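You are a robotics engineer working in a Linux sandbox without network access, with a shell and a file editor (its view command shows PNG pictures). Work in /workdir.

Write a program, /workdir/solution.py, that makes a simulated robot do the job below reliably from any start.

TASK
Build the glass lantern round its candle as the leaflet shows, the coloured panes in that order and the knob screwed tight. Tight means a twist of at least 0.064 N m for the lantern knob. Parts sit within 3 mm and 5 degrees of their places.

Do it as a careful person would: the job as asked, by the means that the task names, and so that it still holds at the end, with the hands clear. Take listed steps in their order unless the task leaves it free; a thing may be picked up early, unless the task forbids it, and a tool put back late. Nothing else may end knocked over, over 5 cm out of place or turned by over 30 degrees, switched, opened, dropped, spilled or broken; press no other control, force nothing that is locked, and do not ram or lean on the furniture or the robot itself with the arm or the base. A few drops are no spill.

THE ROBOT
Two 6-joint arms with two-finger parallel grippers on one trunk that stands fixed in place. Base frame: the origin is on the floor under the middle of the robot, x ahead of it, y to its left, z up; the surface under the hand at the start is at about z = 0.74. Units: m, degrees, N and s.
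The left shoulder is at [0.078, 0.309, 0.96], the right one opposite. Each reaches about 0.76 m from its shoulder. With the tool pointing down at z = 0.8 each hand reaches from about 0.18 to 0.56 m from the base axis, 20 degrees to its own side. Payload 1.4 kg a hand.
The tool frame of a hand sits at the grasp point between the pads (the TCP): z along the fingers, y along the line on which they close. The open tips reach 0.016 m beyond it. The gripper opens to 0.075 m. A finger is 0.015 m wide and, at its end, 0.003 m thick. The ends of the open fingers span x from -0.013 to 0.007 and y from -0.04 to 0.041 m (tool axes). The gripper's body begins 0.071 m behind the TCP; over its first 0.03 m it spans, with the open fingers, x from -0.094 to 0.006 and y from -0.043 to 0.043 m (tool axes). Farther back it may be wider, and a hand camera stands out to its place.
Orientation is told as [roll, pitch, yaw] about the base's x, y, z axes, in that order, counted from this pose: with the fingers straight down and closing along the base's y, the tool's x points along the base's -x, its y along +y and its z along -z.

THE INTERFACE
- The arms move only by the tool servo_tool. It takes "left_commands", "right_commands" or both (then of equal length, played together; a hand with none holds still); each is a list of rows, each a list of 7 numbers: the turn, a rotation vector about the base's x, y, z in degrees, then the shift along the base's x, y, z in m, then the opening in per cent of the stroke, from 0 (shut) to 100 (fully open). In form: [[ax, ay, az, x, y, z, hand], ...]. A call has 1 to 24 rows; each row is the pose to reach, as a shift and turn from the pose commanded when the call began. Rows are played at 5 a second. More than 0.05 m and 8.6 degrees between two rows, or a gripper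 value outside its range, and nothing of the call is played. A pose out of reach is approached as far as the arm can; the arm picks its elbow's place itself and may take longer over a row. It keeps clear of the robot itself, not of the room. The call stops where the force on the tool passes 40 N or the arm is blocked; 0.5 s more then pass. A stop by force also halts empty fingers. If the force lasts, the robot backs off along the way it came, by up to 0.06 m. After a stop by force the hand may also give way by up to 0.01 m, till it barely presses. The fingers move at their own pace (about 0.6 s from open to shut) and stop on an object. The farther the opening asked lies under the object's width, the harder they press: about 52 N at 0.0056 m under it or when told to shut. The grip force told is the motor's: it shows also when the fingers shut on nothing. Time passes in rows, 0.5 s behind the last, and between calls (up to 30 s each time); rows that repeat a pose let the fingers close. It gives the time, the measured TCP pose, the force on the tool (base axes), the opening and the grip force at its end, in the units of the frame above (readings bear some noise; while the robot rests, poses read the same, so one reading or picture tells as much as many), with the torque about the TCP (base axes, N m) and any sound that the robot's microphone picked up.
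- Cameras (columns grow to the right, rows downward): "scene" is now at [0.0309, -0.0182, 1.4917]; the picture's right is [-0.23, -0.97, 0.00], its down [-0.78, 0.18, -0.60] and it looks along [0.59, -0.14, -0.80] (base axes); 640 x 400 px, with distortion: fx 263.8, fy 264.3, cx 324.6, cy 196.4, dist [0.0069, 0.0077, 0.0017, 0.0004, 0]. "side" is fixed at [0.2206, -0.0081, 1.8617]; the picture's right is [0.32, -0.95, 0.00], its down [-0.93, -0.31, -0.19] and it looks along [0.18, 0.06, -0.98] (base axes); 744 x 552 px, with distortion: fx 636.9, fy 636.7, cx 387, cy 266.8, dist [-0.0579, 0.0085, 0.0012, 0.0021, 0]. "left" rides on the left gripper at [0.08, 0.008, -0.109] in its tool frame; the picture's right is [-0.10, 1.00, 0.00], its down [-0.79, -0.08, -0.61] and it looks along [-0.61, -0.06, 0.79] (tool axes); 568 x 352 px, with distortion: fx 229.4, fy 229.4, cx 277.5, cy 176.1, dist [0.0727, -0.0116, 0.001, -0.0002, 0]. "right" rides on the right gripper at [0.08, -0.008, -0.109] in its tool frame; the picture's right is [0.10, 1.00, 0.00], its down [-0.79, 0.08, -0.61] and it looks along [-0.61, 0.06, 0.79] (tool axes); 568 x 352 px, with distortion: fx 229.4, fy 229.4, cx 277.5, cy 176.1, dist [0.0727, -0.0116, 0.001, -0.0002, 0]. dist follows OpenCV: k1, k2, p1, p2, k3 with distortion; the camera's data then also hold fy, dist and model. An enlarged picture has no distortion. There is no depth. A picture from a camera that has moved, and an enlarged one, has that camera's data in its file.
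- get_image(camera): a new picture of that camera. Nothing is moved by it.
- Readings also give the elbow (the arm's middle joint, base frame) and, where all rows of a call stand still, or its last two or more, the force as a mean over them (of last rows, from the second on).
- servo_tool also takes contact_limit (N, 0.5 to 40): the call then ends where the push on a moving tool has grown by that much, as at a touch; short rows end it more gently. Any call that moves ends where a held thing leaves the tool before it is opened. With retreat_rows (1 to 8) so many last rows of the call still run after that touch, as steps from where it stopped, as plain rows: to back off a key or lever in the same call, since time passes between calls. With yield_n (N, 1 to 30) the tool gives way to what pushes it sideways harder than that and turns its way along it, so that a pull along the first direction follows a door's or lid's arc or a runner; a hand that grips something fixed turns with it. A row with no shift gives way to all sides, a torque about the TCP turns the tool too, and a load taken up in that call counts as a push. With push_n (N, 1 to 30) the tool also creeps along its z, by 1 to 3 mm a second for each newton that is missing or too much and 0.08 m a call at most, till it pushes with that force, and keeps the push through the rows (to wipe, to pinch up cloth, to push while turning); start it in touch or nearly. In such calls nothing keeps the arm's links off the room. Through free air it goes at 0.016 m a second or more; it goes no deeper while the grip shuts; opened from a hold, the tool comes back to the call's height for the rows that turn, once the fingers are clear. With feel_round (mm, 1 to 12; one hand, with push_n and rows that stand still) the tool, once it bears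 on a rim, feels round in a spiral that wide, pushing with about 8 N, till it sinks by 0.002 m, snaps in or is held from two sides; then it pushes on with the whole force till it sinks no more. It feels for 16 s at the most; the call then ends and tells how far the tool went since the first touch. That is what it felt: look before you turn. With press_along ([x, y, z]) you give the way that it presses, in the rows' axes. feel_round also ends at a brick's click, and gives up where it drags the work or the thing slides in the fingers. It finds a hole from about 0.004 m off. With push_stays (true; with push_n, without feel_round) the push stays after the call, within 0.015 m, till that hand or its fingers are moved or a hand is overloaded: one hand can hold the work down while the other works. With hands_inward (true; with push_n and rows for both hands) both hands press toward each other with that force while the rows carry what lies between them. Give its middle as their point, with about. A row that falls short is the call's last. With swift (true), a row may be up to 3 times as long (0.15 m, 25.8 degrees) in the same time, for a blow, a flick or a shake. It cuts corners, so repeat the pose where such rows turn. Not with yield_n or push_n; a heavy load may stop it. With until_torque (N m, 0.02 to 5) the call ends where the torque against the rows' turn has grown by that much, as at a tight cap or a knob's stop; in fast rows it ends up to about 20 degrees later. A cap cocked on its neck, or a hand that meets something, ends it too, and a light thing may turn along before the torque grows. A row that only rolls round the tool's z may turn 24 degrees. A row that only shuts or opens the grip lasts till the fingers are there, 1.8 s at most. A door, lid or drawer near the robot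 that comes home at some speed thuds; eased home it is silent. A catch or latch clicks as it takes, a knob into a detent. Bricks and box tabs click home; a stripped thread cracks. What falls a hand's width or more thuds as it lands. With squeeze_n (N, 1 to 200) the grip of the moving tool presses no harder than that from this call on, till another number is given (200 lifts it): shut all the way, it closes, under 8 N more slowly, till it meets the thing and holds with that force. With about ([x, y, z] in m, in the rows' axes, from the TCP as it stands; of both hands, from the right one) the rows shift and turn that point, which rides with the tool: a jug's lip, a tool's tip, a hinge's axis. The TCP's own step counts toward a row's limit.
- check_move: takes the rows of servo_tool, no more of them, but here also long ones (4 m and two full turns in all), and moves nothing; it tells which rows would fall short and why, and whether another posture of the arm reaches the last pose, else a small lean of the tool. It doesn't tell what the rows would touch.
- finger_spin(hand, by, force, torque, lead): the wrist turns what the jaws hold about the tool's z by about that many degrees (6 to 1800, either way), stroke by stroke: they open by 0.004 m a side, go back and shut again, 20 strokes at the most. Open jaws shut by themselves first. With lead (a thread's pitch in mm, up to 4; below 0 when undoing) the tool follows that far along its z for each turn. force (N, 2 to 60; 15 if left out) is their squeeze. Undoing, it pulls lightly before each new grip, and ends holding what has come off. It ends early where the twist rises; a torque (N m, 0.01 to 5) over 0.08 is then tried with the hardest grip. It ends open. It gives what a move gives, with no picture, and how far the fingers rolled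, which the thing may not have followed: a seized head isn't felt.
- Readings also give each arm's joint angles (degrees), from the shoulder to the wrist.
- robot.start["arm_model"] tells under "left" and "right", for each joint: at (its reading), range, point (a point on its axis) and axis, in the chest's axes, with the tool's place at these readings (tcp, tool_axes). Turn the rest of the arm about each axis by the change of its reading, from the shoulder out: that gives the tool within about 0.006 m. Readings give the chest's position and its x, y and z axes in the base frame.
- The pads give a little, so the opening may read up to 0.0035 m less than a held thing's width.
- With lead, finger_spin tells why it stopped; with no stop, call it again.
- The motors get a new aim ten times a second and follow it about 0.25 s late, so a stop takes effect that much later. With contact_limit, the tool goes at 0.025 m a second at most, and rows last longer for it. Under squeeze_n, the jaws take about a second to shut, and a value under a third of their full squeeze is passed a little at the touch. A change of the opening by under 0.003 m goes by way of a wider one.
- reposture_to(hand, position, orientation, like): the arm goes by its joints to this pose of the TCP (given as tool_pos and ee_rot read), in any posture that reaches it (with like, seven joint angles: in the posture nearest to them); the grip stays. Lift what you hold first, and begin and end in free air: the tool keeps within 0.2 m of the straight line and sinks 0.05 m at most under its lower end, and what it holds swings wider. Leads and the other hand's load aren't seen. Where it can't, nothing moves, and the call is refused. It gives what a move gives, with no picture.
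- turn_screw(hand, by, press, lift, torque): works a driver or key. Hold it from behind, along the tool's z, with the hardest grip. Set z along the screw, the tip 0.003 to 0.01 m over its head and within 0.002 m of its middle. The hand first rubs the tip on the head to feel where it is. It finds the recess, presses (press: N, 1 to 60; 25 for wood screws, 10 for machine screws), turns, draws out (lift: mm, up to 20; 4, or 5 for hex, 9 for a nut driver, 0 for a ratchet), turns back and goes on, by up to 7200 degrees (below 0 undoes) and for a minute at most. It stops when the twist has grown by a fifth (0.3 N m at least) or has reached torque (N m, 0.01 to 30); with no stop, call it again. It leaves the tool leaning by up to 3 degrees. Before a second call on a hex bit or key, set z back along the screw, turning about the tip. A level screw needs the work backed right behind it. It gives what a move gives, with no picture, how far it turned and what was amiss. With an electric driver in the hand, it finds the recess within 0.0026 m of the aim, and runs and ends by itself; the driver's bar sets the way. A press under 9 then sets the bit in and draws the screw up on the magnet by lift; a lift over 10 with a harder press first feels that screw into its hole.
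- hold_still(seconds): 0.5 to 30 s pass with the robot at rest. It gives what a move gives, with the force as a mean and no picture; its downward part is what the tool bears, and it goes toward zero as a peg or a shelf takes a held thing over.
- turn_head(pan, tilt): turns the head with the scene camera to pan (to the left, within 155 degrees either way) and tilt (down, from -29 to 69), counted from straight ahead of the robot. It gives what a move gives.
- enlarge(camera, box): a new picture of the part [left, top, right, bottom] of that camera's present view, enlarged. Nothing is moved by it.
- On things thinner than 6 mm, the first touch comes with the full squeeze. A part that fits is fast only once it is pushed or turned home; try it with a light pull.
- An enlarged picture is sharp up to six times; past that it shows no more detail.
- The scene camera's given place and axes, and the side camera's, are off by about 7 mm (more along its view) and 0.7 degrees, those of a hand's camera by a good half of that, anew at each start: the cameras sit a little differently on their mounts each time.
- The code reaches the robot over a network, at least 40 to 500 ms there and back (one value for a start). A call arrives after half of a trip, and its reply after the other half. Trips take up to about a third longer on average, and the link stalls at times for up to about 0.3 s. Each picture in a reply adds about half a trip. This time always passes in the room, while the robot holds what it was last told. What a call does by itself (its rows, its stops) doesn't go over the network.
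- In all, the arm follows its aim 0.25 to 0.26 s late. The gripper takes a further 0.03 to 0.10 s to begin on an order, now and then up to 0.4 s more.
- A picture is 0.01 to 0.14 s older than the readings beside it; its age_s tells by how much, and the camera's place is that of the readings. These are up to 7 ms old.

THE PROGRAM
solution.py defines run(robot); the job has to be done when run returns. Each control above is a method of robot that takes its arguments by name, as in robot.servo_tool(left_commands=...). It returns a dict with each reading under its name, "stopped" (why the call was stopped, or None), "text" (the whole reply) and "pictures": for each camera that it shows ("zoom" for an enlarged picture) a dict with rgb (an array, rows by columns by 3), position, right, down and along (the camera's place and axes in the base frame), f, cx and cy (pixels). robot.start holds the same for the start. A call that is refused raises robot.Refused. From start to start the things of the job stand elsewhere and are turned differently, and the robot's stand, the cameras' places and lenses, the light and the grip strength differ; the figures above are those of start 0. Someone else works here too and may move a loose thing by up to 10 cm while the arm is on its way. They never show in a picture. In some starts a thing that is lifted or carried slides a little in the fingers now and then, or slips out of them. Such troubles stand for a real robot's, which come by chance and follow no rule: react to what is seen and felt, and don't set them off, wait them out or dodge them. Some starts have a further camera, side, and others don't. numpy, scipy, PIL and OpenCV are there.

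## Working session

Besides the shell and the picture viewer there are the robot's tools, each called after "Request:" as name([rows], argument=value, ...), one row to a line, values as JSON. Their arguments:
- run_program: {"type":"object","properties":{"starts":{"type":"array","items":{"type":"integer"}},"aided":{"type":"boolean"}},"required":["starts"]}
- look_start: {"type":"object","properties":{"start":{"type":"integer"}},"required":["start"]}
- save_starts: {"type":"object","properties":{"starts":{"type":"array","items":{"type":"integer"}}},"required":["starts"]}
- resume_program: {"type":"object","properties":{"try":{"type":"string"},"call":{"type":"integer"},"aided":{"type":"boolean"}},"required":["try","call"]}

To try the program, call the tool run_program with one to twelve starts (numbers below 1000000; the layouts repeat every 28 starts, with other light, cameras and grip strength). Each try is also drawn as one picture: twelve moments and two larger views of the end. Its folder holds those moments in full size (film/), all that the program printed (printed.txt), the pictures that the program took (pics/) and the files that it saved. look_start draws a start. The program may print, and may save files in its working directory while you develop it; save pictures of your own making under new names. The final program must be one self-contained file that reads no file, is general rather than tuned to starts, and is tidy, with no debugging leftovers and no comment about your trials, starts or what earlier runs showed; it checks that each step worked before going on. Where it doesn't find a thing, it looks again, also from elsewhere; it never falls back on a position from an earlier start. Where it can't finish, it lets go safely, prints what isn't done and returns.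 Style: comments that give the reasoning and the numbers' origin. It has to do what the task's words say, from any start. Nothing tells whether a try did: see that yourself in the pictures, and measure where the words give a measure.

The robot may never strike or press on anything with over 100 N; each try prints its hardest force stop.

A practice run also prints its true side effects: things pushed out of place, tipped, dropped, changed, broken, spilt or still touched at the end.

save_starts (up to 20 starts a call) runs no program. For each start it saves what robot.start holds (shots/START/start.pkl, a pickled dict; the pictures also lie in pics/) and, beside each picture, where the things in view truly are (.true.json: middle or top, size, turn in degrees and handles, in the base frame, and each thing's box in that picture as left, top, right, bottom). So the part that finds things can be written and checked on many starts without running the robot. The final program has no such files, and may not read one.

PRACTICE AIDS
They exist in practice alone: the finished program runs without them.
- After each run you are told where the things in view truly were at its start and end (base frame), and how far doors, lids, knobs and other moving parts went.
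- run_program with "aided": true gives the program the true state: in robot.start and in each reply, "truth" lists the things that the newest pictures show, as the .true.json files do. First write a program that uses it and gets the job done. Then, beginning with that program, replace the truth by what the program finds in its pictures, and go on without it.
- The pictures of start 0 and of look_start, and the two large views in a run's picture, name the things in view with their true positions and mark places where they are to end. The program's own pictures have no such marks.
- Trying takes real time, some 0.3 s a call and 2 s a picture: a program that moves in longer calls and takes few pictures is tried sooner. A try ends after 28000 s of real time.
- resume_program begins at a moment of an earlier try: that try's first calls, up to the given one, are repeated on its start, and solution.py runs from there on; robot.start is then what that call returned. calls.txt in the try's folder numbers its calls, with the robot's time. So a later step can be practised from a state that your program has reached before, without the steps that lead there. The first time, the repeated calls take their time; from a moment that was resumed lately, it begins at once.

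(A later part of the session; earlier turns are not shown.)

View /workdir/view/a.png

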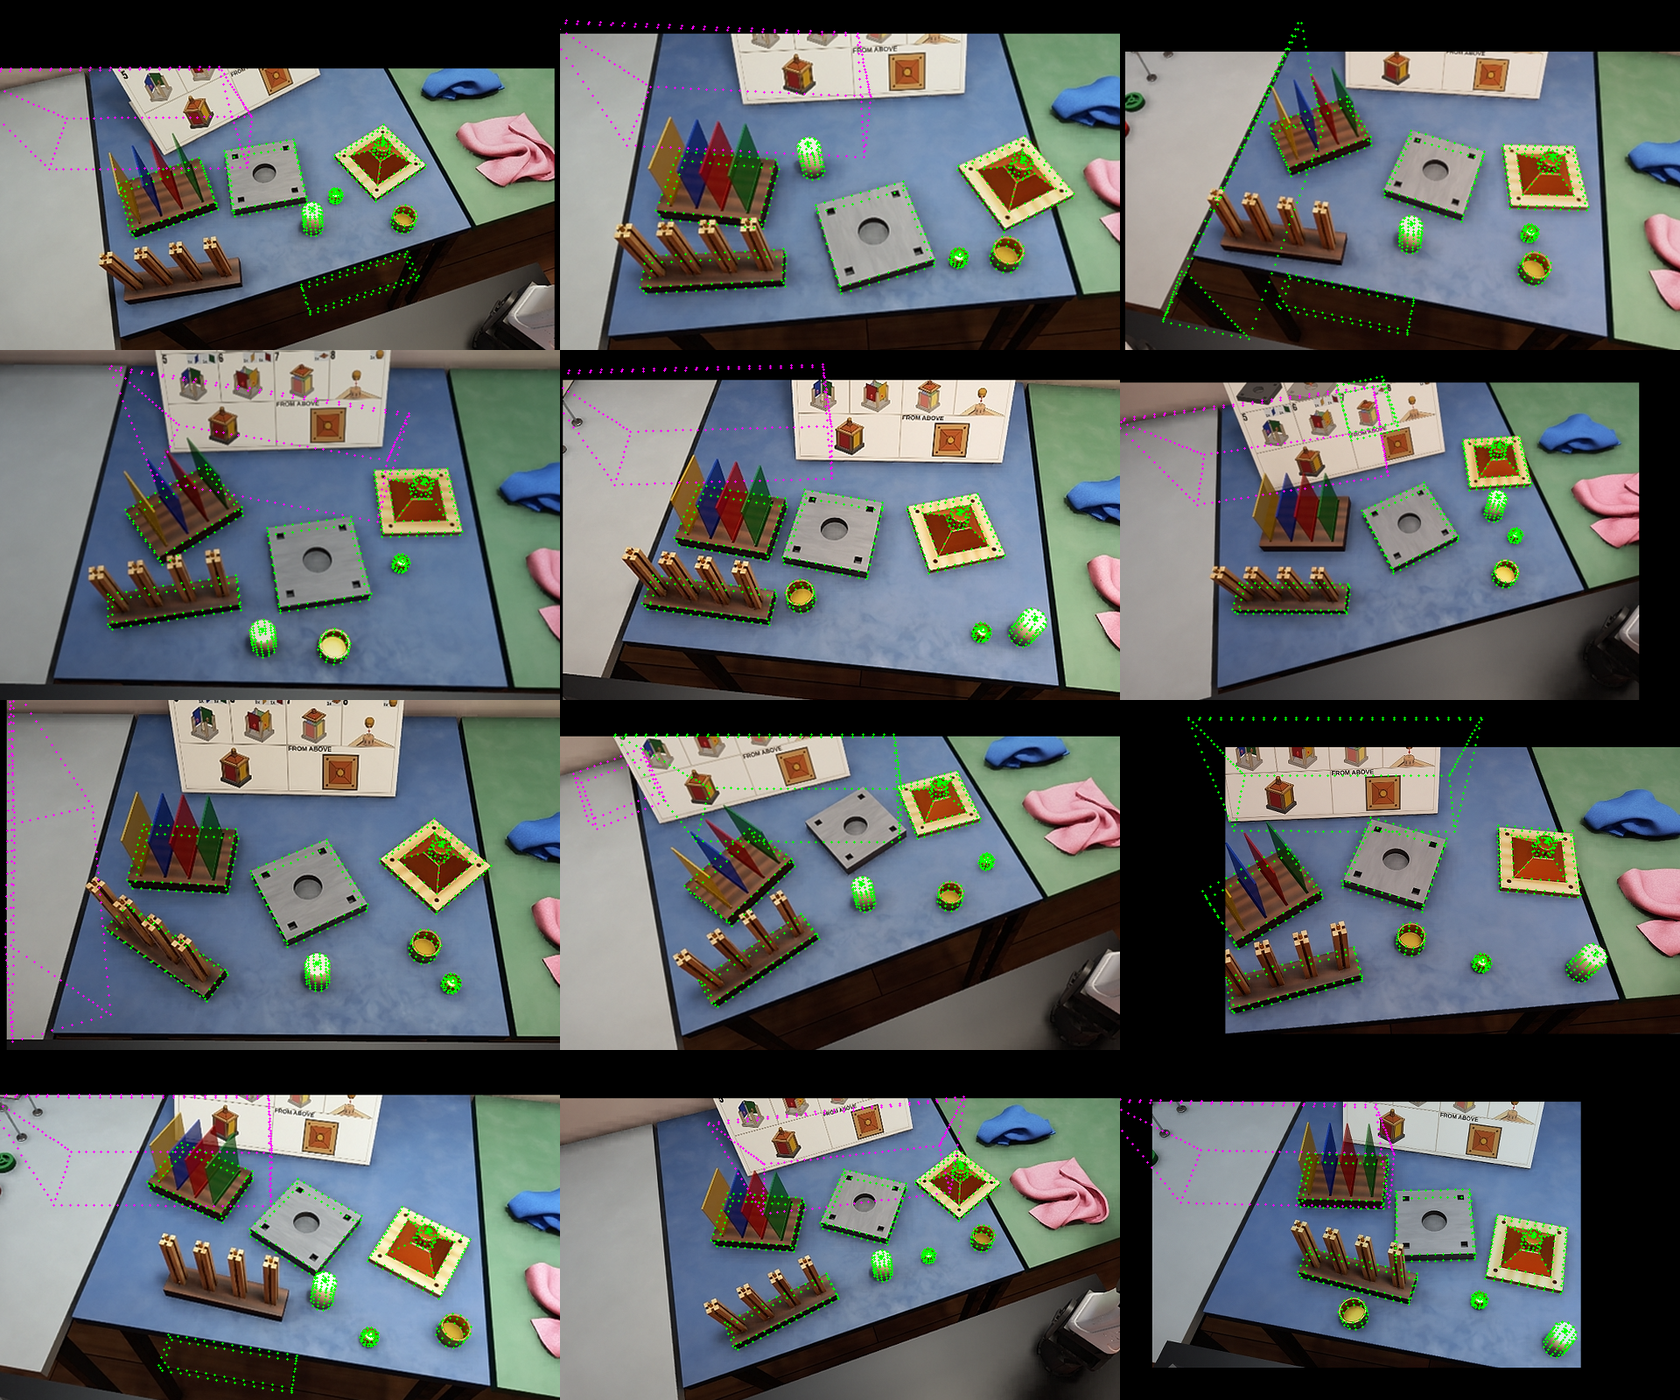

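```bash
cd /workdir && wc -l src/*.py && cat src/00_head.py src/10_geometry.py src/20_shapes.py
```

```text
    9 src/00_head.py
  155 src/10_geometry.py
  223 src/20_shapes.py
   96 src/30_belief.py
  204 src/40_vision.py
  137 src/50_arm.py
  251 src/60_scene.py
 1075 total
"""Builds the glass lantern."""
from collections import namedtuple
from functools import lru_cache
from itertools import permutations, product

import cv2
import numpy as np
from scipy.sparse.csgraph import dijkstra
from scipy.spatial.transform import Rotation


# ---------------------------------------------------------------- geometry

MM = 1e-3
DEG = np.pi / 180
UP = np.array([0.0, 0.0, 1.0])
TABLE = 0.74    # defines height; what the real one differs by counts as the arms' error
norm = np.linalg.norm
inv = np.linalg.inv


def turn(vector):
    return cv2.Rodrigues(np.asarray(vector, float))[0]


def turn_vector(matrix):
    return Rotation.from_matrix(matrix).as_rotvec()


def pose(R=np.eye(3), p=(0, 0, 0)):
    T = np.eye(4)
    T[:3, :3], T[:3, 3] = R, p
    return T


def placed(x, y, z, yaw=0.0):
    return pose(turn(UP * yaw), (x, y, z))


def shifted(T, by):
    return pose(p=by) @ T


def heading(T):
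    return np.arctan2(T[1, 0], T[0, 0])


def apply(T, points):
    return np.asarray(points, float) @ T[:3, :3].T + T[:3, 3]


def carried(frames, points):
    """apply() for many frames at once; columns past the third are kept as they are."""
    out = np.empty(frames.shape[:-2] + points.shape)
    out[..., :3] = points[:, :3] @ np.swapaxes(frames[..., :3, :3], -1, -2) + frames[..., None, :3, 3]
    out[..., 3:] = points[:, 3:]
    return out


def from_twist(d):
    return pose(turn(d[:3]), d[3:])


def to_twist(T):
    return np.r_[turn_vector(T[:3, :3]), T[:3, 3]]


def spread(degrees, mm):
    """Standard deviations of a pose: three turns, then three shifts."""
    return np.r_[np.ones(3) * degrees * DEG, np.ones(3) * mm * MM]


# ---------------------------------------------------------------- arm kinematics
# Lengths and ranges are those of robot.start["arm_model"], restated for the
# posture with the upper arm upright, the forearm level and the tool down.

SIDE = {"left": 1, "right": -1}
JOINT_AXES = (2, 1, 1, 1, 0, 2)
JOINT_OFFSETS = np.array([[0, 0, 0], [0.02, 0, 0], [0, 0, 0.264], [0.245, 0, 0.06],
                          [0, 0, -0.074], [0, 0, 0]])
TOOL_DOWN = np.diag([-1.0, 1.0, -1.0])
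WRIST_TO_TCP = pose(TOOL_DOWN, (-0.044, 0, -0.1663))
JOINT_MIN = np.array([-148, -88, -88, -178, -88, -118]) * DEG
JOINT_MAX = np.array([148, 118, 85, -2, 88, 118]) * DEG


def shoulder(hand):
    return np.array([0.06, 0.3 * SIDE[hand], 0.96])


def link_frames(hand, q):
    """Frames of the six links and of the tool, for one posture or many."""
    q = np.asarray(q)
    T, frames = pose(p=shoulder(hand)), []
    for j, axis in enumerate(JOINT_AXES):
        a, b = (axis + 1) % 3, (axis + 2) % 3
        step = np.empty(q.shape[:-1] + (4, 4))
        step[...] = pose(p=JOINT_OFFSETS[j])
        step[..., a, a] = step[..., b, b] = np.cos(q[..., j])
        step[..., b, a] = np.sin(q[..., j])
        step[..., a, b] = -step[..., b, a]
        T = T @ step
        frames.append(T)
    return frames + [T @ WRIST_TO_TCP]


def forward(hand, q):
    return link_frames(hand, q)[-1]


def inverse(hand, T):
    """Elbow-up joint angles for one tool pose or many; NaN where it is too far."""
    W = T @ inv(WRIST_TO_TCP)
    x, y, z = np.moveaxis(W[..., :3, 3] - shoulder(hand), -1, 0)
    q1 = np.arctan2(y, x)
    c, s = np.cos(q1)[..., None], np.sin(q1)[..., None]
    outward = c * W[..., 0, :3] + s * W[..., 1, :3]
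    across = c * W[..., 1, :3] - s * W[..., 0, :3]
    pitch = np.arctan2(outward[..., 2], W[..., 2, 2])
    q5 = -np.arcsin(np.clip(across[..., 2], -1, 1))
    q6 = np.arctan2(across[..., 0], across[..., 1])
    lead, upper, fore, drop = norm(JOINT_OFFSETS[1:5], axis=1)
    out, up = np.hypot(x, y) - lead + drop * np.sin(pitch), z + drop * np.cos(pitch)
    cosine = (out ** 2 + up ** 2 - upper ** 2 - fore ** 2) / (2 * upper * fore)
    bend = np.arccos(np.where(np.abs(cosine) < 1, cosine, np.nan))
    q2 = np.arctan2(out, up) - np.arctan2(fore * np.sin(bend), upper + fore * np.cos(bend))
    q3 = bend - np.arctan2(JOINT_OFFSETS[3, 0], JOINT_OFFSETS[3, 2])
    return np.stack([q1, q2, q3, pitch - q2 - q3, q5, q6], -1)


def joint_room(q):
    """How far the nearest joint is from its end, or the elbow from straight."""
    straight = q[..., 2] + 60 * DEG
    room = np.minimum(np.minimum(q - JOINT_MIN, JOINT_MAX - q).min(-1), straight)
    return np.nan_to_num(room, nan=-1.0)


def jacobian(hand, q, point):
    """Turn and shift of a point that rides with the tool, per radian of each joint."""
    frames = link_frames(hand, q)
    axes = np.array([F[:3, k] for F, k in zip(frames, JOINT_AXES)])
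    levers = apply(frames[-1], point) - np.array([F[:3, 3] for F in frames[:6]])
    return np.r_[axes.T, np.cross(axes, levers).T]


def read_pose(reply, hand):
    R = Rotation.from_euler("xyz", reply[hand + "_ee_rot"], degrees=True).as_matrix()
    return pose(R @ TOOL_DOWN, reply[hand + "_tool_pos"])


def read_joints(reply, hand):
    """The joint readings, sharpened by the tool's: 0.1 degree is nearly 1 mm there."""
    a, s = reply[hand + "_joint angles"], SIDE[hand]
    q = np.array([-s * a[0], a[1], a[3] - 90, a[4] - 90, s * (a[5] - 90), s * a[6]]) * DEG
    T, told = forward(hand, q), read_pose(reply, hand)
    gap = np.r_[turn_vector(told[:3, :3] @ T[:3, :3].T), told[:3, 3] - T[:3, 3]]
    weight = 0.04 * DEG / spread(0.04, 0.06)
    J = jacobian(hand, q, (0, 0, 0)) * weight[:, None]
    return q + np.linalg.solve(J.T @ J + np.eye(6), J.T @ (gap * weight))


def camera_pose(picture):
    U, _, V = np.linalg.svd(np.c_[picture["right"], picture["down"], picture["along"]])
    return pose(U @ V, picture["position"])


# ---------------------------------------------------------------- shapes

def rectangle(length, width=None, x=0, y=0):
    half = np.array([length, width or length]) / 2
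    return np.array([[1, -1], [1, 1], [-1, 1], [-1, -1]]) * half + [x, y]


def circle(count):
    angles = (np.arange(count) + 0.5) * 2 * np.pi / count
    return np.c_[np.cos(angles), np.sin(angles)]


def at_height(outline, z):
    return np.c_[outline, np.full(len(outline), z)] * MM


class Shape:
    """The edges that the cameras look for, and the convex solids that hide
    other things and are kept clear of. Sizes go in as mm; z = 0 is the foot."""

    def __init__(self, symmetry=1, colour="warm"):
        self.symmetry = symmetry    # turns about z that look alike; 0 if round
        self.colour = colour
        self.edges, self.cones, self.solids = [], [], []
        self.hull = np.zeros((0, 3))

    def line(self, a, b):
        self.edges.append(np.array([[a, b]], float) * MM)

    def loop(self, outline, z):
        for a, b in zip(outline, np.roll(outline, -1, 0)):
            self.line([*a, z], [*b, z])

    def ring(self, radius, z, x=0, y=0):
        """A circle as short tangents, so that every sample lies on it."""
        rays = circle(48 if radius > 10 else 16)
        points, along = rays * radius + [x, y], rays[:, ::-1] * [-0.05, 0.05]
        tangents = np.stack([at_height(points - along, z), at_height(points + along, z)], 1)
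        self.edges += np.split(tangents, 4)

    def solid(self, lower, z0, z1, upper=None):
        a, b = at_height(lower, z0), at_height(lower if upper is None else upper, z1)
        normals = np.cross(np.roll(a + b, -1, 0) - a - b, b - a)
        normals /= norm(normals, axis=1)[:, None]
        self.solids.append((np.r_[normals, [UP, -UP]],
                            np.r_[(normals * a).sum(1), z1 * MM, -z0 * MM]))
        rims = zip(np.r_[a, b, a], np.r_[np.roll(a, 1, 0), np.roll(b, 1, 0), b])
        points = [np.linspace(p, q, int(norm(q - p) / (16 * MM)) + 2) for p, q in rims]
        self.hull = np.unique(np.concatenate([self.hull] + points).round(5), axis=0)
        self.middle = (self.hull.min(0) + self.hull.max(0)) / 2
        self.radius = norm(self.hull - self.middle, axis=1).max()

    def prism(self, lower, z0, z1, upper=None, foot=True):
        upper = lower if upper is None else upper
        self.solid(lower, z0, z1, upper)
        self.loop(upper, z1)
        if foot:
            self.loop(lower, z0)
        for a, b in zip(lower, upper):
            self.line([*a, z0], [*b, z1])

    def lathe(self, profile, rings=()):
        for (r0, z0), (r1, z1) in zip(profile, profile[1:]):
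            self.cones.append(np.array([r0, z0, r1, z1]) * MM)
            rays = circle(12 if r0 > 5 else 6)
            self.solid(rays * r0, z0, z1, rays * r1)
        for i in rings:
            self.ring(*profile[i])

    def segments(self, eye):
        """All edges, with the round parts' outlines as seen from eye, and each one's number."""
        edges = list(self.edges)
        bearing, distance = np.arctan2(eye[1], eye[0]), np.hypot(eye[0], eye[1])
        for r0, z0, r1, z1 in self.cones:
            cosine = (r0 + (r1 - r0) * (eye[2] - z0) / (z1 - z0)) / distance
            if abs(cosine) < 1:
                for a in bearing + np.arccos(cosine) * np.array([1, -1]):
                    ray = np.array([np.cos(a), np.sin(a)])
                    edges.append(np.array([[[*ray * r0, z0], [*ray * r1, z1]]]))
        return np.concatenate(edges), np.repeat(np.arange(len(edges)), list(map(len, edges)))

    def hides(self, eye, points, grow):
        """Which of the points have one of the solids, grown so much, between them and eye."""
        hidden = np.zeros(len(points), bool)
        for normals, offsets in self.solids:
            a, b = points @ normals.T - offsets - grow, normals @ eye - offsets - grow
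            crossing = a / np.where(a == b, 1, a - b)
            enter = np.where(a > 0, np.where(b < 0, crossing, 2), 0).max(1)
            leave = np.where((a <= 0) & (b > 0), crossing, 1).min(1)
            hidden |= enter < leave
        return hidden

    def distance(self, points):
        """Distance to the nearest solid; too small, never too large, off its corners."""
        return np.min([(points @ n.T - d).max(-1) for n, d in self.solids], 0)


# The kit's sizes in mm, measured on enlarged pictures of its parts.
PITCH = 110             # between the sockets of the base, and the holes of the roof
BASE_TOP = 26
TENON = 15              # the length of a post's square foot
POST_TOP = 140          # from the post's foot, without the pin
PANE = (98, 3, 122)
CHIMNEY_TOP = 64
STUD_TOP = 73
PANES_FROM_ABOVE = ("red", "yellow", "green", "blue")    # the leaflet's ring, anticlockwise


def base_shape():
    shape = Shape(4, "grey")
    shape.prism(rectangle(150), 0, BASE_TOP, foot=False)    # its foot is lost in shadow
    for x, y in rectangle(PITCH):
        shape.loop(rectangle(13, 13, x, y), BASE_TOP)
    shape.ring(24.75, BASE_TOP)
    return shape


def cup_shape():
    shape = Shape(0)
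    shape.lathe([(23.5, 0), (23.5, 31.8)], rings=(0, 1))
    return shape


def candle_shape():
    shape = Shape(0, "wax")
    shape.lathe([(19, 0), (19, 66.5), (17, 69.3)], rings=(0, 2))
    shape.solid(rectangle(2), 69, 77)
    return shape


def post_shape():
    shape = Shape(4)
    shape.prism(rectangle(12), 2, TENON)
    shape.prism(rectangle(20), TENON + 0.5, POST_TOP)
    for x, y in np.r_[rectangle(20, 4.5), rectangle(4.5, 20)]:
        shape.line([x, y, TENON], [x, y, POST_TOP])
    shape.solid(circle(6) * 3.3, POST_TOP, POST_TOP + 10)
    return shape


def pane_shape(colour):
    shape = Shape(2, colour)
    shape.prism(rectangle(*PANE[:2]), 0, PANE[2])
    return shape


def roof_shape():
    shape = Shape(4)
    shape.prism(rectangle(140), 0, 12)
    for x, y in rectangle(PITCH):
        shape.ring(4.1, 12, x, y)
    shape.prism(rectangle(94.2), 13.9, 40, rectangle(35.7))
    shape.lathe([(16.6, 40), (16.6, CHIMNEY_TOP)], rings=(1,))
    shape.lathe([(2.7, CHIMNEY_TOP), (2.7, STUD_TOP)])
    return shape


def knob_shape():
    shape = Shape(0)
    shape.lathe([(11, 0), (11, 7)], rings=(0,))
    shape.lathe([(14, 7), (14, 20.1), (11.1, 24.9), (5, 27.7)], rings=(0, 1, 2))
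    return shape


def block_shape(length, width, height):
    shape = Shape(2)
    shape.prism(rectangle(length, width), 0, height, foot=False)
    return shape


def leaflet_shape():
    """The card leans back on a stand, which is taken to fill all the room under it."""
    shape = Shape(1, "pale")
    shape.prism(rectangle(145, 430), 0, 266, rectangle(5, 430, 70), foot=False)
    shape.line([-72, -215, 2], [-72, 215, 2])
    return shape


# ---------------------------------------------------------------- the arm's body
# Measured on pictures that one hand took of the other, in mm.

# Sections of a finger in the tool frame: z, least x, most x, thickness.
FINGER = np.array([[-65, -90, 9, 23], [-50, -56, 8, 21], [-40, -43, 8, 17],
                   [-20, -29, 7, 10], [0, -17, 6, 5], [16, -7, 5, 3]])
STROKE = 75 * MM
# Balls (x, y, z, radius) round the upper arm, the forearm, the wrist and, in the
# tool frame, round the gripper's body and its camera.
LINK_BALLS = {
    1: [(0, 0, z, 48) for z in (70, 135, 200, 264)],
    2: [(x, 0, 60, 42) for x in (50, 100, 150, 200, 245)],
    3: [(38, 0, -30, 42), (68, 0, -74, 42), (0, 0, -74, 42)],
    6: [(x, y, -79, 16) for x in (-78, -55, -32, -9) for y in (-31, 0, 31)]
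       + [(-44, 0, -120, 36), (-75, 0, -100, 22), (85, 0, -120, 24)]
       + [(x, 0, -123, 12) for x in (5, 28, 50)]}


@lru_cache
def finger_shape(opening):
    shape = Shape()
    for side in (1, -1):
        cuts = [rectangle(x1 - x0, thick, (x0 + x1) / 2, side * (opening / MM + thick) / 2)
                for _, x0, x1, thick in FINGER]
        for i in range(len(FINGER) - 1):
            shape.solid(cuts[i], FINGER[i, 0], FINGER[i + 1, 0], cuts[i + 1])
    shape.solid(rectangle(98, 90, -43), -92, -65)
    return shape


@lru_cache
def finger_balls(opening):
    balls = []
    for z in (14.5, 7, -1, -9, -18, -28, -40, -55):
        x0, x1, thick = (np.interp(z, FINGER[:, 0], column) for column in FINGER.T[1:])
        for x in np.linspace(x0 + thick / 2, x1 - thick / 2, 3 if z > -50 else 4):
            balls += [(x, side * (opening / MM + thick) / 2, z, thick / 2) for side in (1, -1)]
    return np.array(balls) * MM


def link_balls(frames):
    return np.concatenate([carried(frames[k], np.array(balls) * MM)
                           for k, balls in LINK_BALLS.items()], -2)
```

```bash
cd /workdir && cat src/30_belief.py src/40_vision.py
```

```text
# ---------------------------------------------------------------- what is believed
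# The readings are off by degrees and the fits are to half a millimetre, so one
# Kalman filter holds every unknown: the arms' and cameras' errors and the pose
# of each thing. Every picture of a known thing sharpens all of them together.

SLOTS = 6 * 30


def adjoint(T):
    """Takes a small turn and shift in the frame T into the frame that T is given in."""
    A = np.kron(np.eye(2), T[:3, :3])
    A[3:, :3] = np.cross(T[:3, 3], T[:3, :3].T).T
    return A


class Belief:
    def __init__(self):
        self.covariance = np.zeros((SLOTS, SLOTS))
        self.unknowns = []

    def correct(self, change):
        for unknown in self.unknowns:
            unknown.correct(change[unknown.slot])


class Unknown:
    """Six numbers of the belief."""

    def __init__(self, belief, value, sigma):
        self.belief = belief
        self.slot = slice(6 * len(belief.unknowns), 6 * len(belief.unknowns) + 6)
        belief.unknowns.append(self)
        self.reset(value, sigma)

    def reset(self, value, sigma, keep=0.0):
        """Starts afresh, but for the share keep of the old ties to the other unknowns."""
        P = self.belief.covariance
        P[self.slot] *= keep
        P[:, self.slot] *= keep
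        P[self.slot, self.slot] += (1 - keep ** 2) * np.diag(np.square(sigma))
        self.value = value

    def correct(self, change):
        self.value = self.value + change


class Frame(Unknown):
    """A pose that rides on a parent; without one it stands in the room."""

    def __init__(self, belief, parent, value, sigma):
        super().__init__(belief, value, sigma)
        self.parent = parent

    def correct(self, change):
        self.value = self.value @ from_twist(change)

    @property
    def pose(self):
        return self.parent.pose @ self.value if self.parent else self.value

    def sensitivity(self):
        """How the frame moves in the room with each number of the belief."""
        J = self.parent.sensitivity() if self.parent else np.zeros((6, SLOTS))
        J[:, self.slot] += adjoint(self.pose)
        return J

    def against(self, other):
        """The same as seen from another frame, in this one's own axes."""
        return adjoint(inv(self.pose)) @ (self.sensitivity() - (other.sensitivity() if other else 0))

    def doubt(self, other):
        """Covariance of this pose as seen from another frame."""
        J = self.against(other)
        return J @ self.belief.covariance @ J.T + np.diag(spread(0.001, 0.001) ** 2)

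    def ride_on(self, parent):
        A = np.eye(SLOTS)
        A[self.slot] = self.against(parent)
        self.belief.covariance = A @ self.belief.covariance @ A.T
        self.value = inv(parent.pose) @ self.pose if parent else self.pose
        self.parent = parent

    def loosen(self, covariance):
        self.belief.covariance[self.slot, self.slot] += covariance

    def observe(self, other, relative, information):
        """Takes in the likeliest pose in the other frame and how firmly it was measured."""
        J, C = self.against(other), self.doubt(other)
        PJ = self.belief.covariance @ J.T
        for _ in range(2):    # once more, since a correction by degrees isn't linear
            gap = to_twist(inv(self.pose) @ other.pose @ relative)
            self.belief.correct(PJ @ np.linalg.solve(C, gap))
        gain = np.linalg.solve(np.eye(6) + information @ C, information)
        self.belief.covariance -= PJ @ (gain + gain.T) @ PJ.T / 2


# ---------------------------------------------------------------- pictures

# Hue and its half range (degrees), least and most saturation, least brightness.
COLOURS = {"table": (217, 14, 0.2, 0.6, 60), "grey": (0, 181, 0, 0.2, 60),
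           "pale": (0, 181, 0, 0.22, 150), "warm": (28, 38, 0.14, 1, 25),
           "wax": (35, 40, 0, 0.55, 80), "red": (355, 20, 0.45, 1, 25),
           "yellow": (42, 20, 0.4, 1, 40), "green": (130, 45, 0.4, 1, 20),
           "blue": (236, 18, 0.52, 1, 25)}
DIRECTIONS = 12    # edges are sorted into so many directions


class View:
    """An enlarged picture (these have no distortion), made ready for matching edges."""

    def __init__(self, picture):
        self.rgb = np.ascontiguousarray(picture["rgb"])
        self.f, self.centre = picture["f"], np.array([picture["cx"], picture["cy"]])
        self.size = np.array(self.rgb.shape[1::-1])
        values = self.rgb.astype(np.float32) + 8
        # Squaring undoes the camera's gamma, which would draw edges to their dark side.
        self.light = cv2.GaussianBlur(values ** 2, (0, 0), 0.8)
        # The root does the opposite, so that edges in the shade are found too.
        soft = cv2.GaussianBlur(22 * np.sqrt(values), (0, 0), 1.1)
        gx, gy = cv2.Sobel(soft, cv2.CV_32F, 1, 0), cv2.Sobel(soft, cv2.CV_32F, 0, 1)
        channel = np.hypot(gx, gy).argmax(2)[..., None]
        gx, gy = (np.take_along_axis(g, channel, 2)[..., 0] for g in (gx, gy))
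        self.grain = np.median(np.hypot(gx, gy))
        edges = cv2.Canny((4 * gx).astype(np.int16), (4 * gy).astype(np.int16),
                          32 + 6 * self.grain, 72 + 12 * self.grain, L2gradient=True) > 0
        rows, columns = np.nonzero(edges)
        angles = np.arctan2(gy[edges], gx[edges])
        self.gaps = np.full((DIRECTIONS, *edges.shape), 99, np.float32)
        for k in range(DIRECTIONS):
            blank = np.ones(edges.shape, np.uint8)
            blank[rows, columns] = np.abs(np.sin(angles - k * np.pi / DIRECTIONS)) > 0.3
            self.gaps[k, 1:-1, 1:-1] = cv2.distanceTransform(blank, cv2.DIST_L2, 3)[1:-1, 1:-1]

    def pixels(self, points):
        return self.centre + self.f * points[..., :2] / np.maximum(points[..., 2:], 0.01)

    def inside(self, pixels, margin=4):
        return ((pixels > margin) & (pixels < self.size - 1 - margin)).all(-1)

    def index(self, pixels):
        whole = np.rint(pixels).clip(0, self.size - 1).astype(int)
        return whole[..., 1], whole[..., 0]

    def mask(self, colour):
        hue, half, least, most, bright = COLOURS[colour]
        h, s, v = cv2.split(cv2.cvtColor(cv2.GaussianBlur(self.rgb.astype(np.float32), (0, 0), 1),
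                                         cv2.COLOR_RGB2HSV))
        return (np.abs((h - hue + 180) % 360 - 180) < half) & (s >= least) & (s <= most) & (v > bright)

    def across(self, points, tangents):
        """Pixels of points on edges, and the unit vectors across the edges there."""
        pixels = self.pixels(points)
        along = self.pixels(points + 0.1 * MM * tangents) - pixels
        return pixels, along[..., ::-1] * [-1, 1] / (norm(along, axis=-1, keepdims=True) + 1e-12)

    def match(self, pixels, normals, tolerance):
        """About the share of the points that have an edge of their direction so near."""
        k = np.rint(np.arctan2(normals[..., 1], normals[..., 0]) * DIRECTIONS / np.pi).astype(int)
        return (1 / (1 + (self.gaps[(k % DIRECTIONS, *self.index(pixels))] / tolerance) ** 2)).mean(-1)

    def snap(self, pixels, normals, reach):
        """How far along each normal the best edge lies, and its contrast (0 if none)."""
        steps = np.arange(-reach - 1.5, reach + 1.6, 0.5)
        lines = pixels[:, None] + steps[:, None] * normals[:, None]
        aside = normals[:, None, ::-1] * [1.5, -1.5]
        profile = np.mean([cv2.remap(self.light, (lines + k * aside).astype(np.float32), None,
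                                     cv2.INTER_CUBIC, borderMode=cv2.BORDER_REPLICATE)
                           for k in (-1, 0, 1)], 0)
        slope = norm(profile[:, 2:] - profile[:, :-2], axis=2)
        before, here, after, steps = slope[:, :-2], slope[:, 1:-1], slope[:, 2:], steps[2:-2]
        soft = 22 * np.abs(profile) ** 0.25
        contrast = norm(soft[:, 3:-1] - soft[:, 1:-3], axis=2)
        contrast *= (here >= before) & (here > after) & (contrast > 2 + 0.3 * self.grain)
        merit = contrast / (contrast + 8) * np.exp(-0.85 * (steps / reach) ** 2)
        best = np.arange(len(merit)), merit.argmax(1)
        peak = 0.25 * (after - before)[best] / np.maximum((2 * here - before - after)[best], 1e-6)
        return steps[best[1]] + peak.clip(-0.25, 0.25), contrast[best]


def edge_samples(shape, view, T, hidden=None, margin=4):
    """Points on the edges that show with the shape at T in the camera's frame,
    some 6 pixels apart, with their tangents and the numbers of their edges."""
    eye = inv(T)[:3, 3]
    segments, numbers = shape.segments(eye)
    ends = view.pixels(apply(T, segments))
    counts = (norm(ends[:, 1] - ends[:, 0], axis=1) // 6).clip(1, 80).astype(int)
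    which = np.repeat(np.arange(len(segments)), counts)
    share = np.concatenate([np.arange(1, n + 1) / (n + 1) for n in counts])
    along = segments[which, 1] - segments[which, 0]
    points = segments[which, 0] + share[:, None] * along
    # Of glass only the outline shows well: edges with none of it behind them either.
    tested = 2 * points - eye if shape.colour in PANES_FROM_ABOVE else points
    shown = view.inside(view.pixels(apply(T, points)), margin)
    shown &= ~shape.hides(eye, tested, -0.1 * MM)
    if hidden and shown.any():
        shown[shown] = ~hidden(apply(T, points[shown]))
    return points[shown], (along / norm(along, axis=1)[:, None])[shown], numbers[which][shown]


def search(view, T, points, tangents, doubt, random):
    """The twist of the pose T, within its doubt, that lays the points best on edges.
    Random poses are bred with a shrinking tolerance."""
    some = random.permutation(len(points))[:160]
    points, seen = points[some], apply(T, points[some])
    pixels, normals = view.across(seen, tangents[some] @ T[:3, :3].T)
    root = np.linalg.cholesky(doubt)
    moves = (np.cross(root[:3].T[:, None], points) + root[3:].T[:, None]) @ T[:3, :3].T
    flow = (view.pixels(seen + moves / 100) - pixels).reshape(6, -1) * 100
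    power, modes = np.linalg.eigh(flow @ flow.T / len(points))
    swing = np.sqrt(np.maximum(power, 1e-9))    # pixels per standard deviation of each mode
    moves = modes.T @ moves.reshape(6, -1)
    tolerance = max(1.5, swing.max() / 7)
    count = int(np.clip(30 * np.maximum(swing / tolerance, 1).prod(), 200, 3000))
    brood = np.r_[np.zeros((1, 6)), random.normal(0, 1.3, (count, 6))]
    while True:
        moved = view.pixels(seen + (brood @ moves).reshape(len(brood), -1, 3))
        merit = view.match(moved, normals, tolerance) - 0.004 * (brood ** 2).sum(1)
        best = brood[np.argsort(-merit)[:max(count // 80, 10)]]
        if tolerance < 1.5:
            return root @ modes @ best[0]
        scatter = random.normal(size=(20 * len(best), 6)) * np.minimum(0.6 * tolerance / swing, 0.5)
        brood = np.r_[best, np.repeat(best, 20, 0) + scatter]
        tolerance *= 0.75


Fit = namedtuple("Fit", "pose information quality pixels good")


def fit(shape, view, expected, doubt, hidden, random):
    """The shape's likeliest pose in the camera's frame; None if too little of it is in view.
    The quality is the share of the samples that end on an edge."""
    points, tangents, _ = edge_samples(shape, view, expected, hidden, -20)
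    if len(points) < 15:
        return None
    T = expected @ from_twist(search(view, expected, points, tangents, doubt, random))
    prior = inv(doubt)
    for reach in (5, 4, 3, 2.5, 2.5):
        points, tangents, numbers = edge_samples(shape, view, T, hidden)
        if len(points) < 15:
            return None
        seen = apply(T, points)
        pixels, normals = view.across(seen, tangents @ T[:3, :3].T)
        offsets, contrast = view.snap(pixels, normals, reach)
        scale = view.f / seen[:, 2]
        slope = np.c_[normals, -(normals * seen[:, :2]).sum(1) / seen[:, 2]] * scale[:, None] @ T[:3, :3]
        J = np.c_[np.cross(points, slope), slope]
        # Each sample has 0.3 px of noise. All of an edge share a further 0.15 px, and
        # 0.1 mm because the real edge is rounded, so a long edge counts little more.
        shared = np.hypot(0.15, 0.1 * MM * scale)
        trust = contrast / (contrast + 6) / (0.3 ** 2 + np.bincount(numbers)[numbers] * shared ** 2)
        misses, pull = offsets, prior @ to_twist(inv(expected) @ T)
        for _ in range(3):
            weights = trust / (1 + (misses / (0.25 * reach + shared)) ** 2) ** 2
            information = J.T @ (J * weights[:, None])
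            step = np.linalg.solve(information + prior, J.T @ (weights * offsets) - pull)
            misses = offsets - J @ step
        T = T @ from_twist(step)
    good = (contrast > 0) & (np.abs(misses) < 0.6 + 2.5 * shared)
    return Fit(T, information, good.mean(), view.pixels(apply(T, points)), good)


def sweep(shape, view, camera, rest, wanted, on_table):
    """Poses on the table, best first, at which the shape (lying as rest says)
    covers wanted pixels and its edges fall on the picture's."""
    step = max(4 * MM, shape.radius / 14)    # 4 degrees move its rim by as much
    spots = np.mgrid[0.1:1.0:step, -0.65:0.65:step].reshape(2, -1).T
    spots = np.c_[spots, np.full(len(spots), TABLE)][on_table(spots) > -60 * MM]
    into_view = inv(camera)
    centres = apply(into_view, spots + UP * apply(rest, shape.middle)[2])
    near = cv2.dilate(wanted.astype(np.uint8), np.ones((25, 25))) > 0
    spots = spots[near[view.index(view.pixels(centres))] & view.inside(view.pixels(centres))]
    if not len(spots):
        return []
    # Turns are counted from the line of sight, so that the same edges show at every spot.
    bearing = np.arctan2(*(spots - camera[:3, 3]).T[1::-1])
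    frames = np.tile(np.eye(4), (len(spots), 1, 1))
    frames[:, :3, :3], frames[:, :3, 3] = Rotation.from_rotvec(np.outer(bearing, UP)).as_matrix(), spots
    probes = shape.hull[np.linspace(0, len(shape.hull) - 1, 16).astype(int)] * 0.75 + shape.middle * 0.25
    symmetry = shape.symmetry if abs(rest[2, 2]) > 0.9 else 1
    merits, poses = [], []
    for yaw in np.arange(0, 360 / symmetry, 4) * DEG if symmetry else [0]:
        T = into_view @ frames @ placed(0, 0, 0, yaw) @ rest
        filled = wanted[view.index(view.pixels(carried(T, probes)))].mean(1)
        T, filled = T[filled > 0.5], filled[filled > 0.5]
        if len(T):
            points, tangents, _ = edge_samples(shape, view, T[len(T) // 2], margin=-999)
            some = np.linspace(0, len(points) - 1, 70).astype(int)
            pixels, normals = view.across(carried(T, points[some]),
                                          tangents[some] @ np.swapaxes(T[:, :3, :3], 1, 2))
            merit = view.match(pixels, normals, 0.8 * step * view.f / T[:, 2:3, 3]) * (1 + filled)
            best = np.argsort(-merit)[:200]
            merits.append(merit[best])
            poses.append(camera @ T[best])
    found = []
    for T in np.concatenate(poses)[np.argsort(-np.concatenate(merits))[:300]] if poses else []:
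        if all(norm(T[:3, 3] - other[:3, 3]) > 3 * step for other in found):
            found.append(T)
    return found[:3]
```

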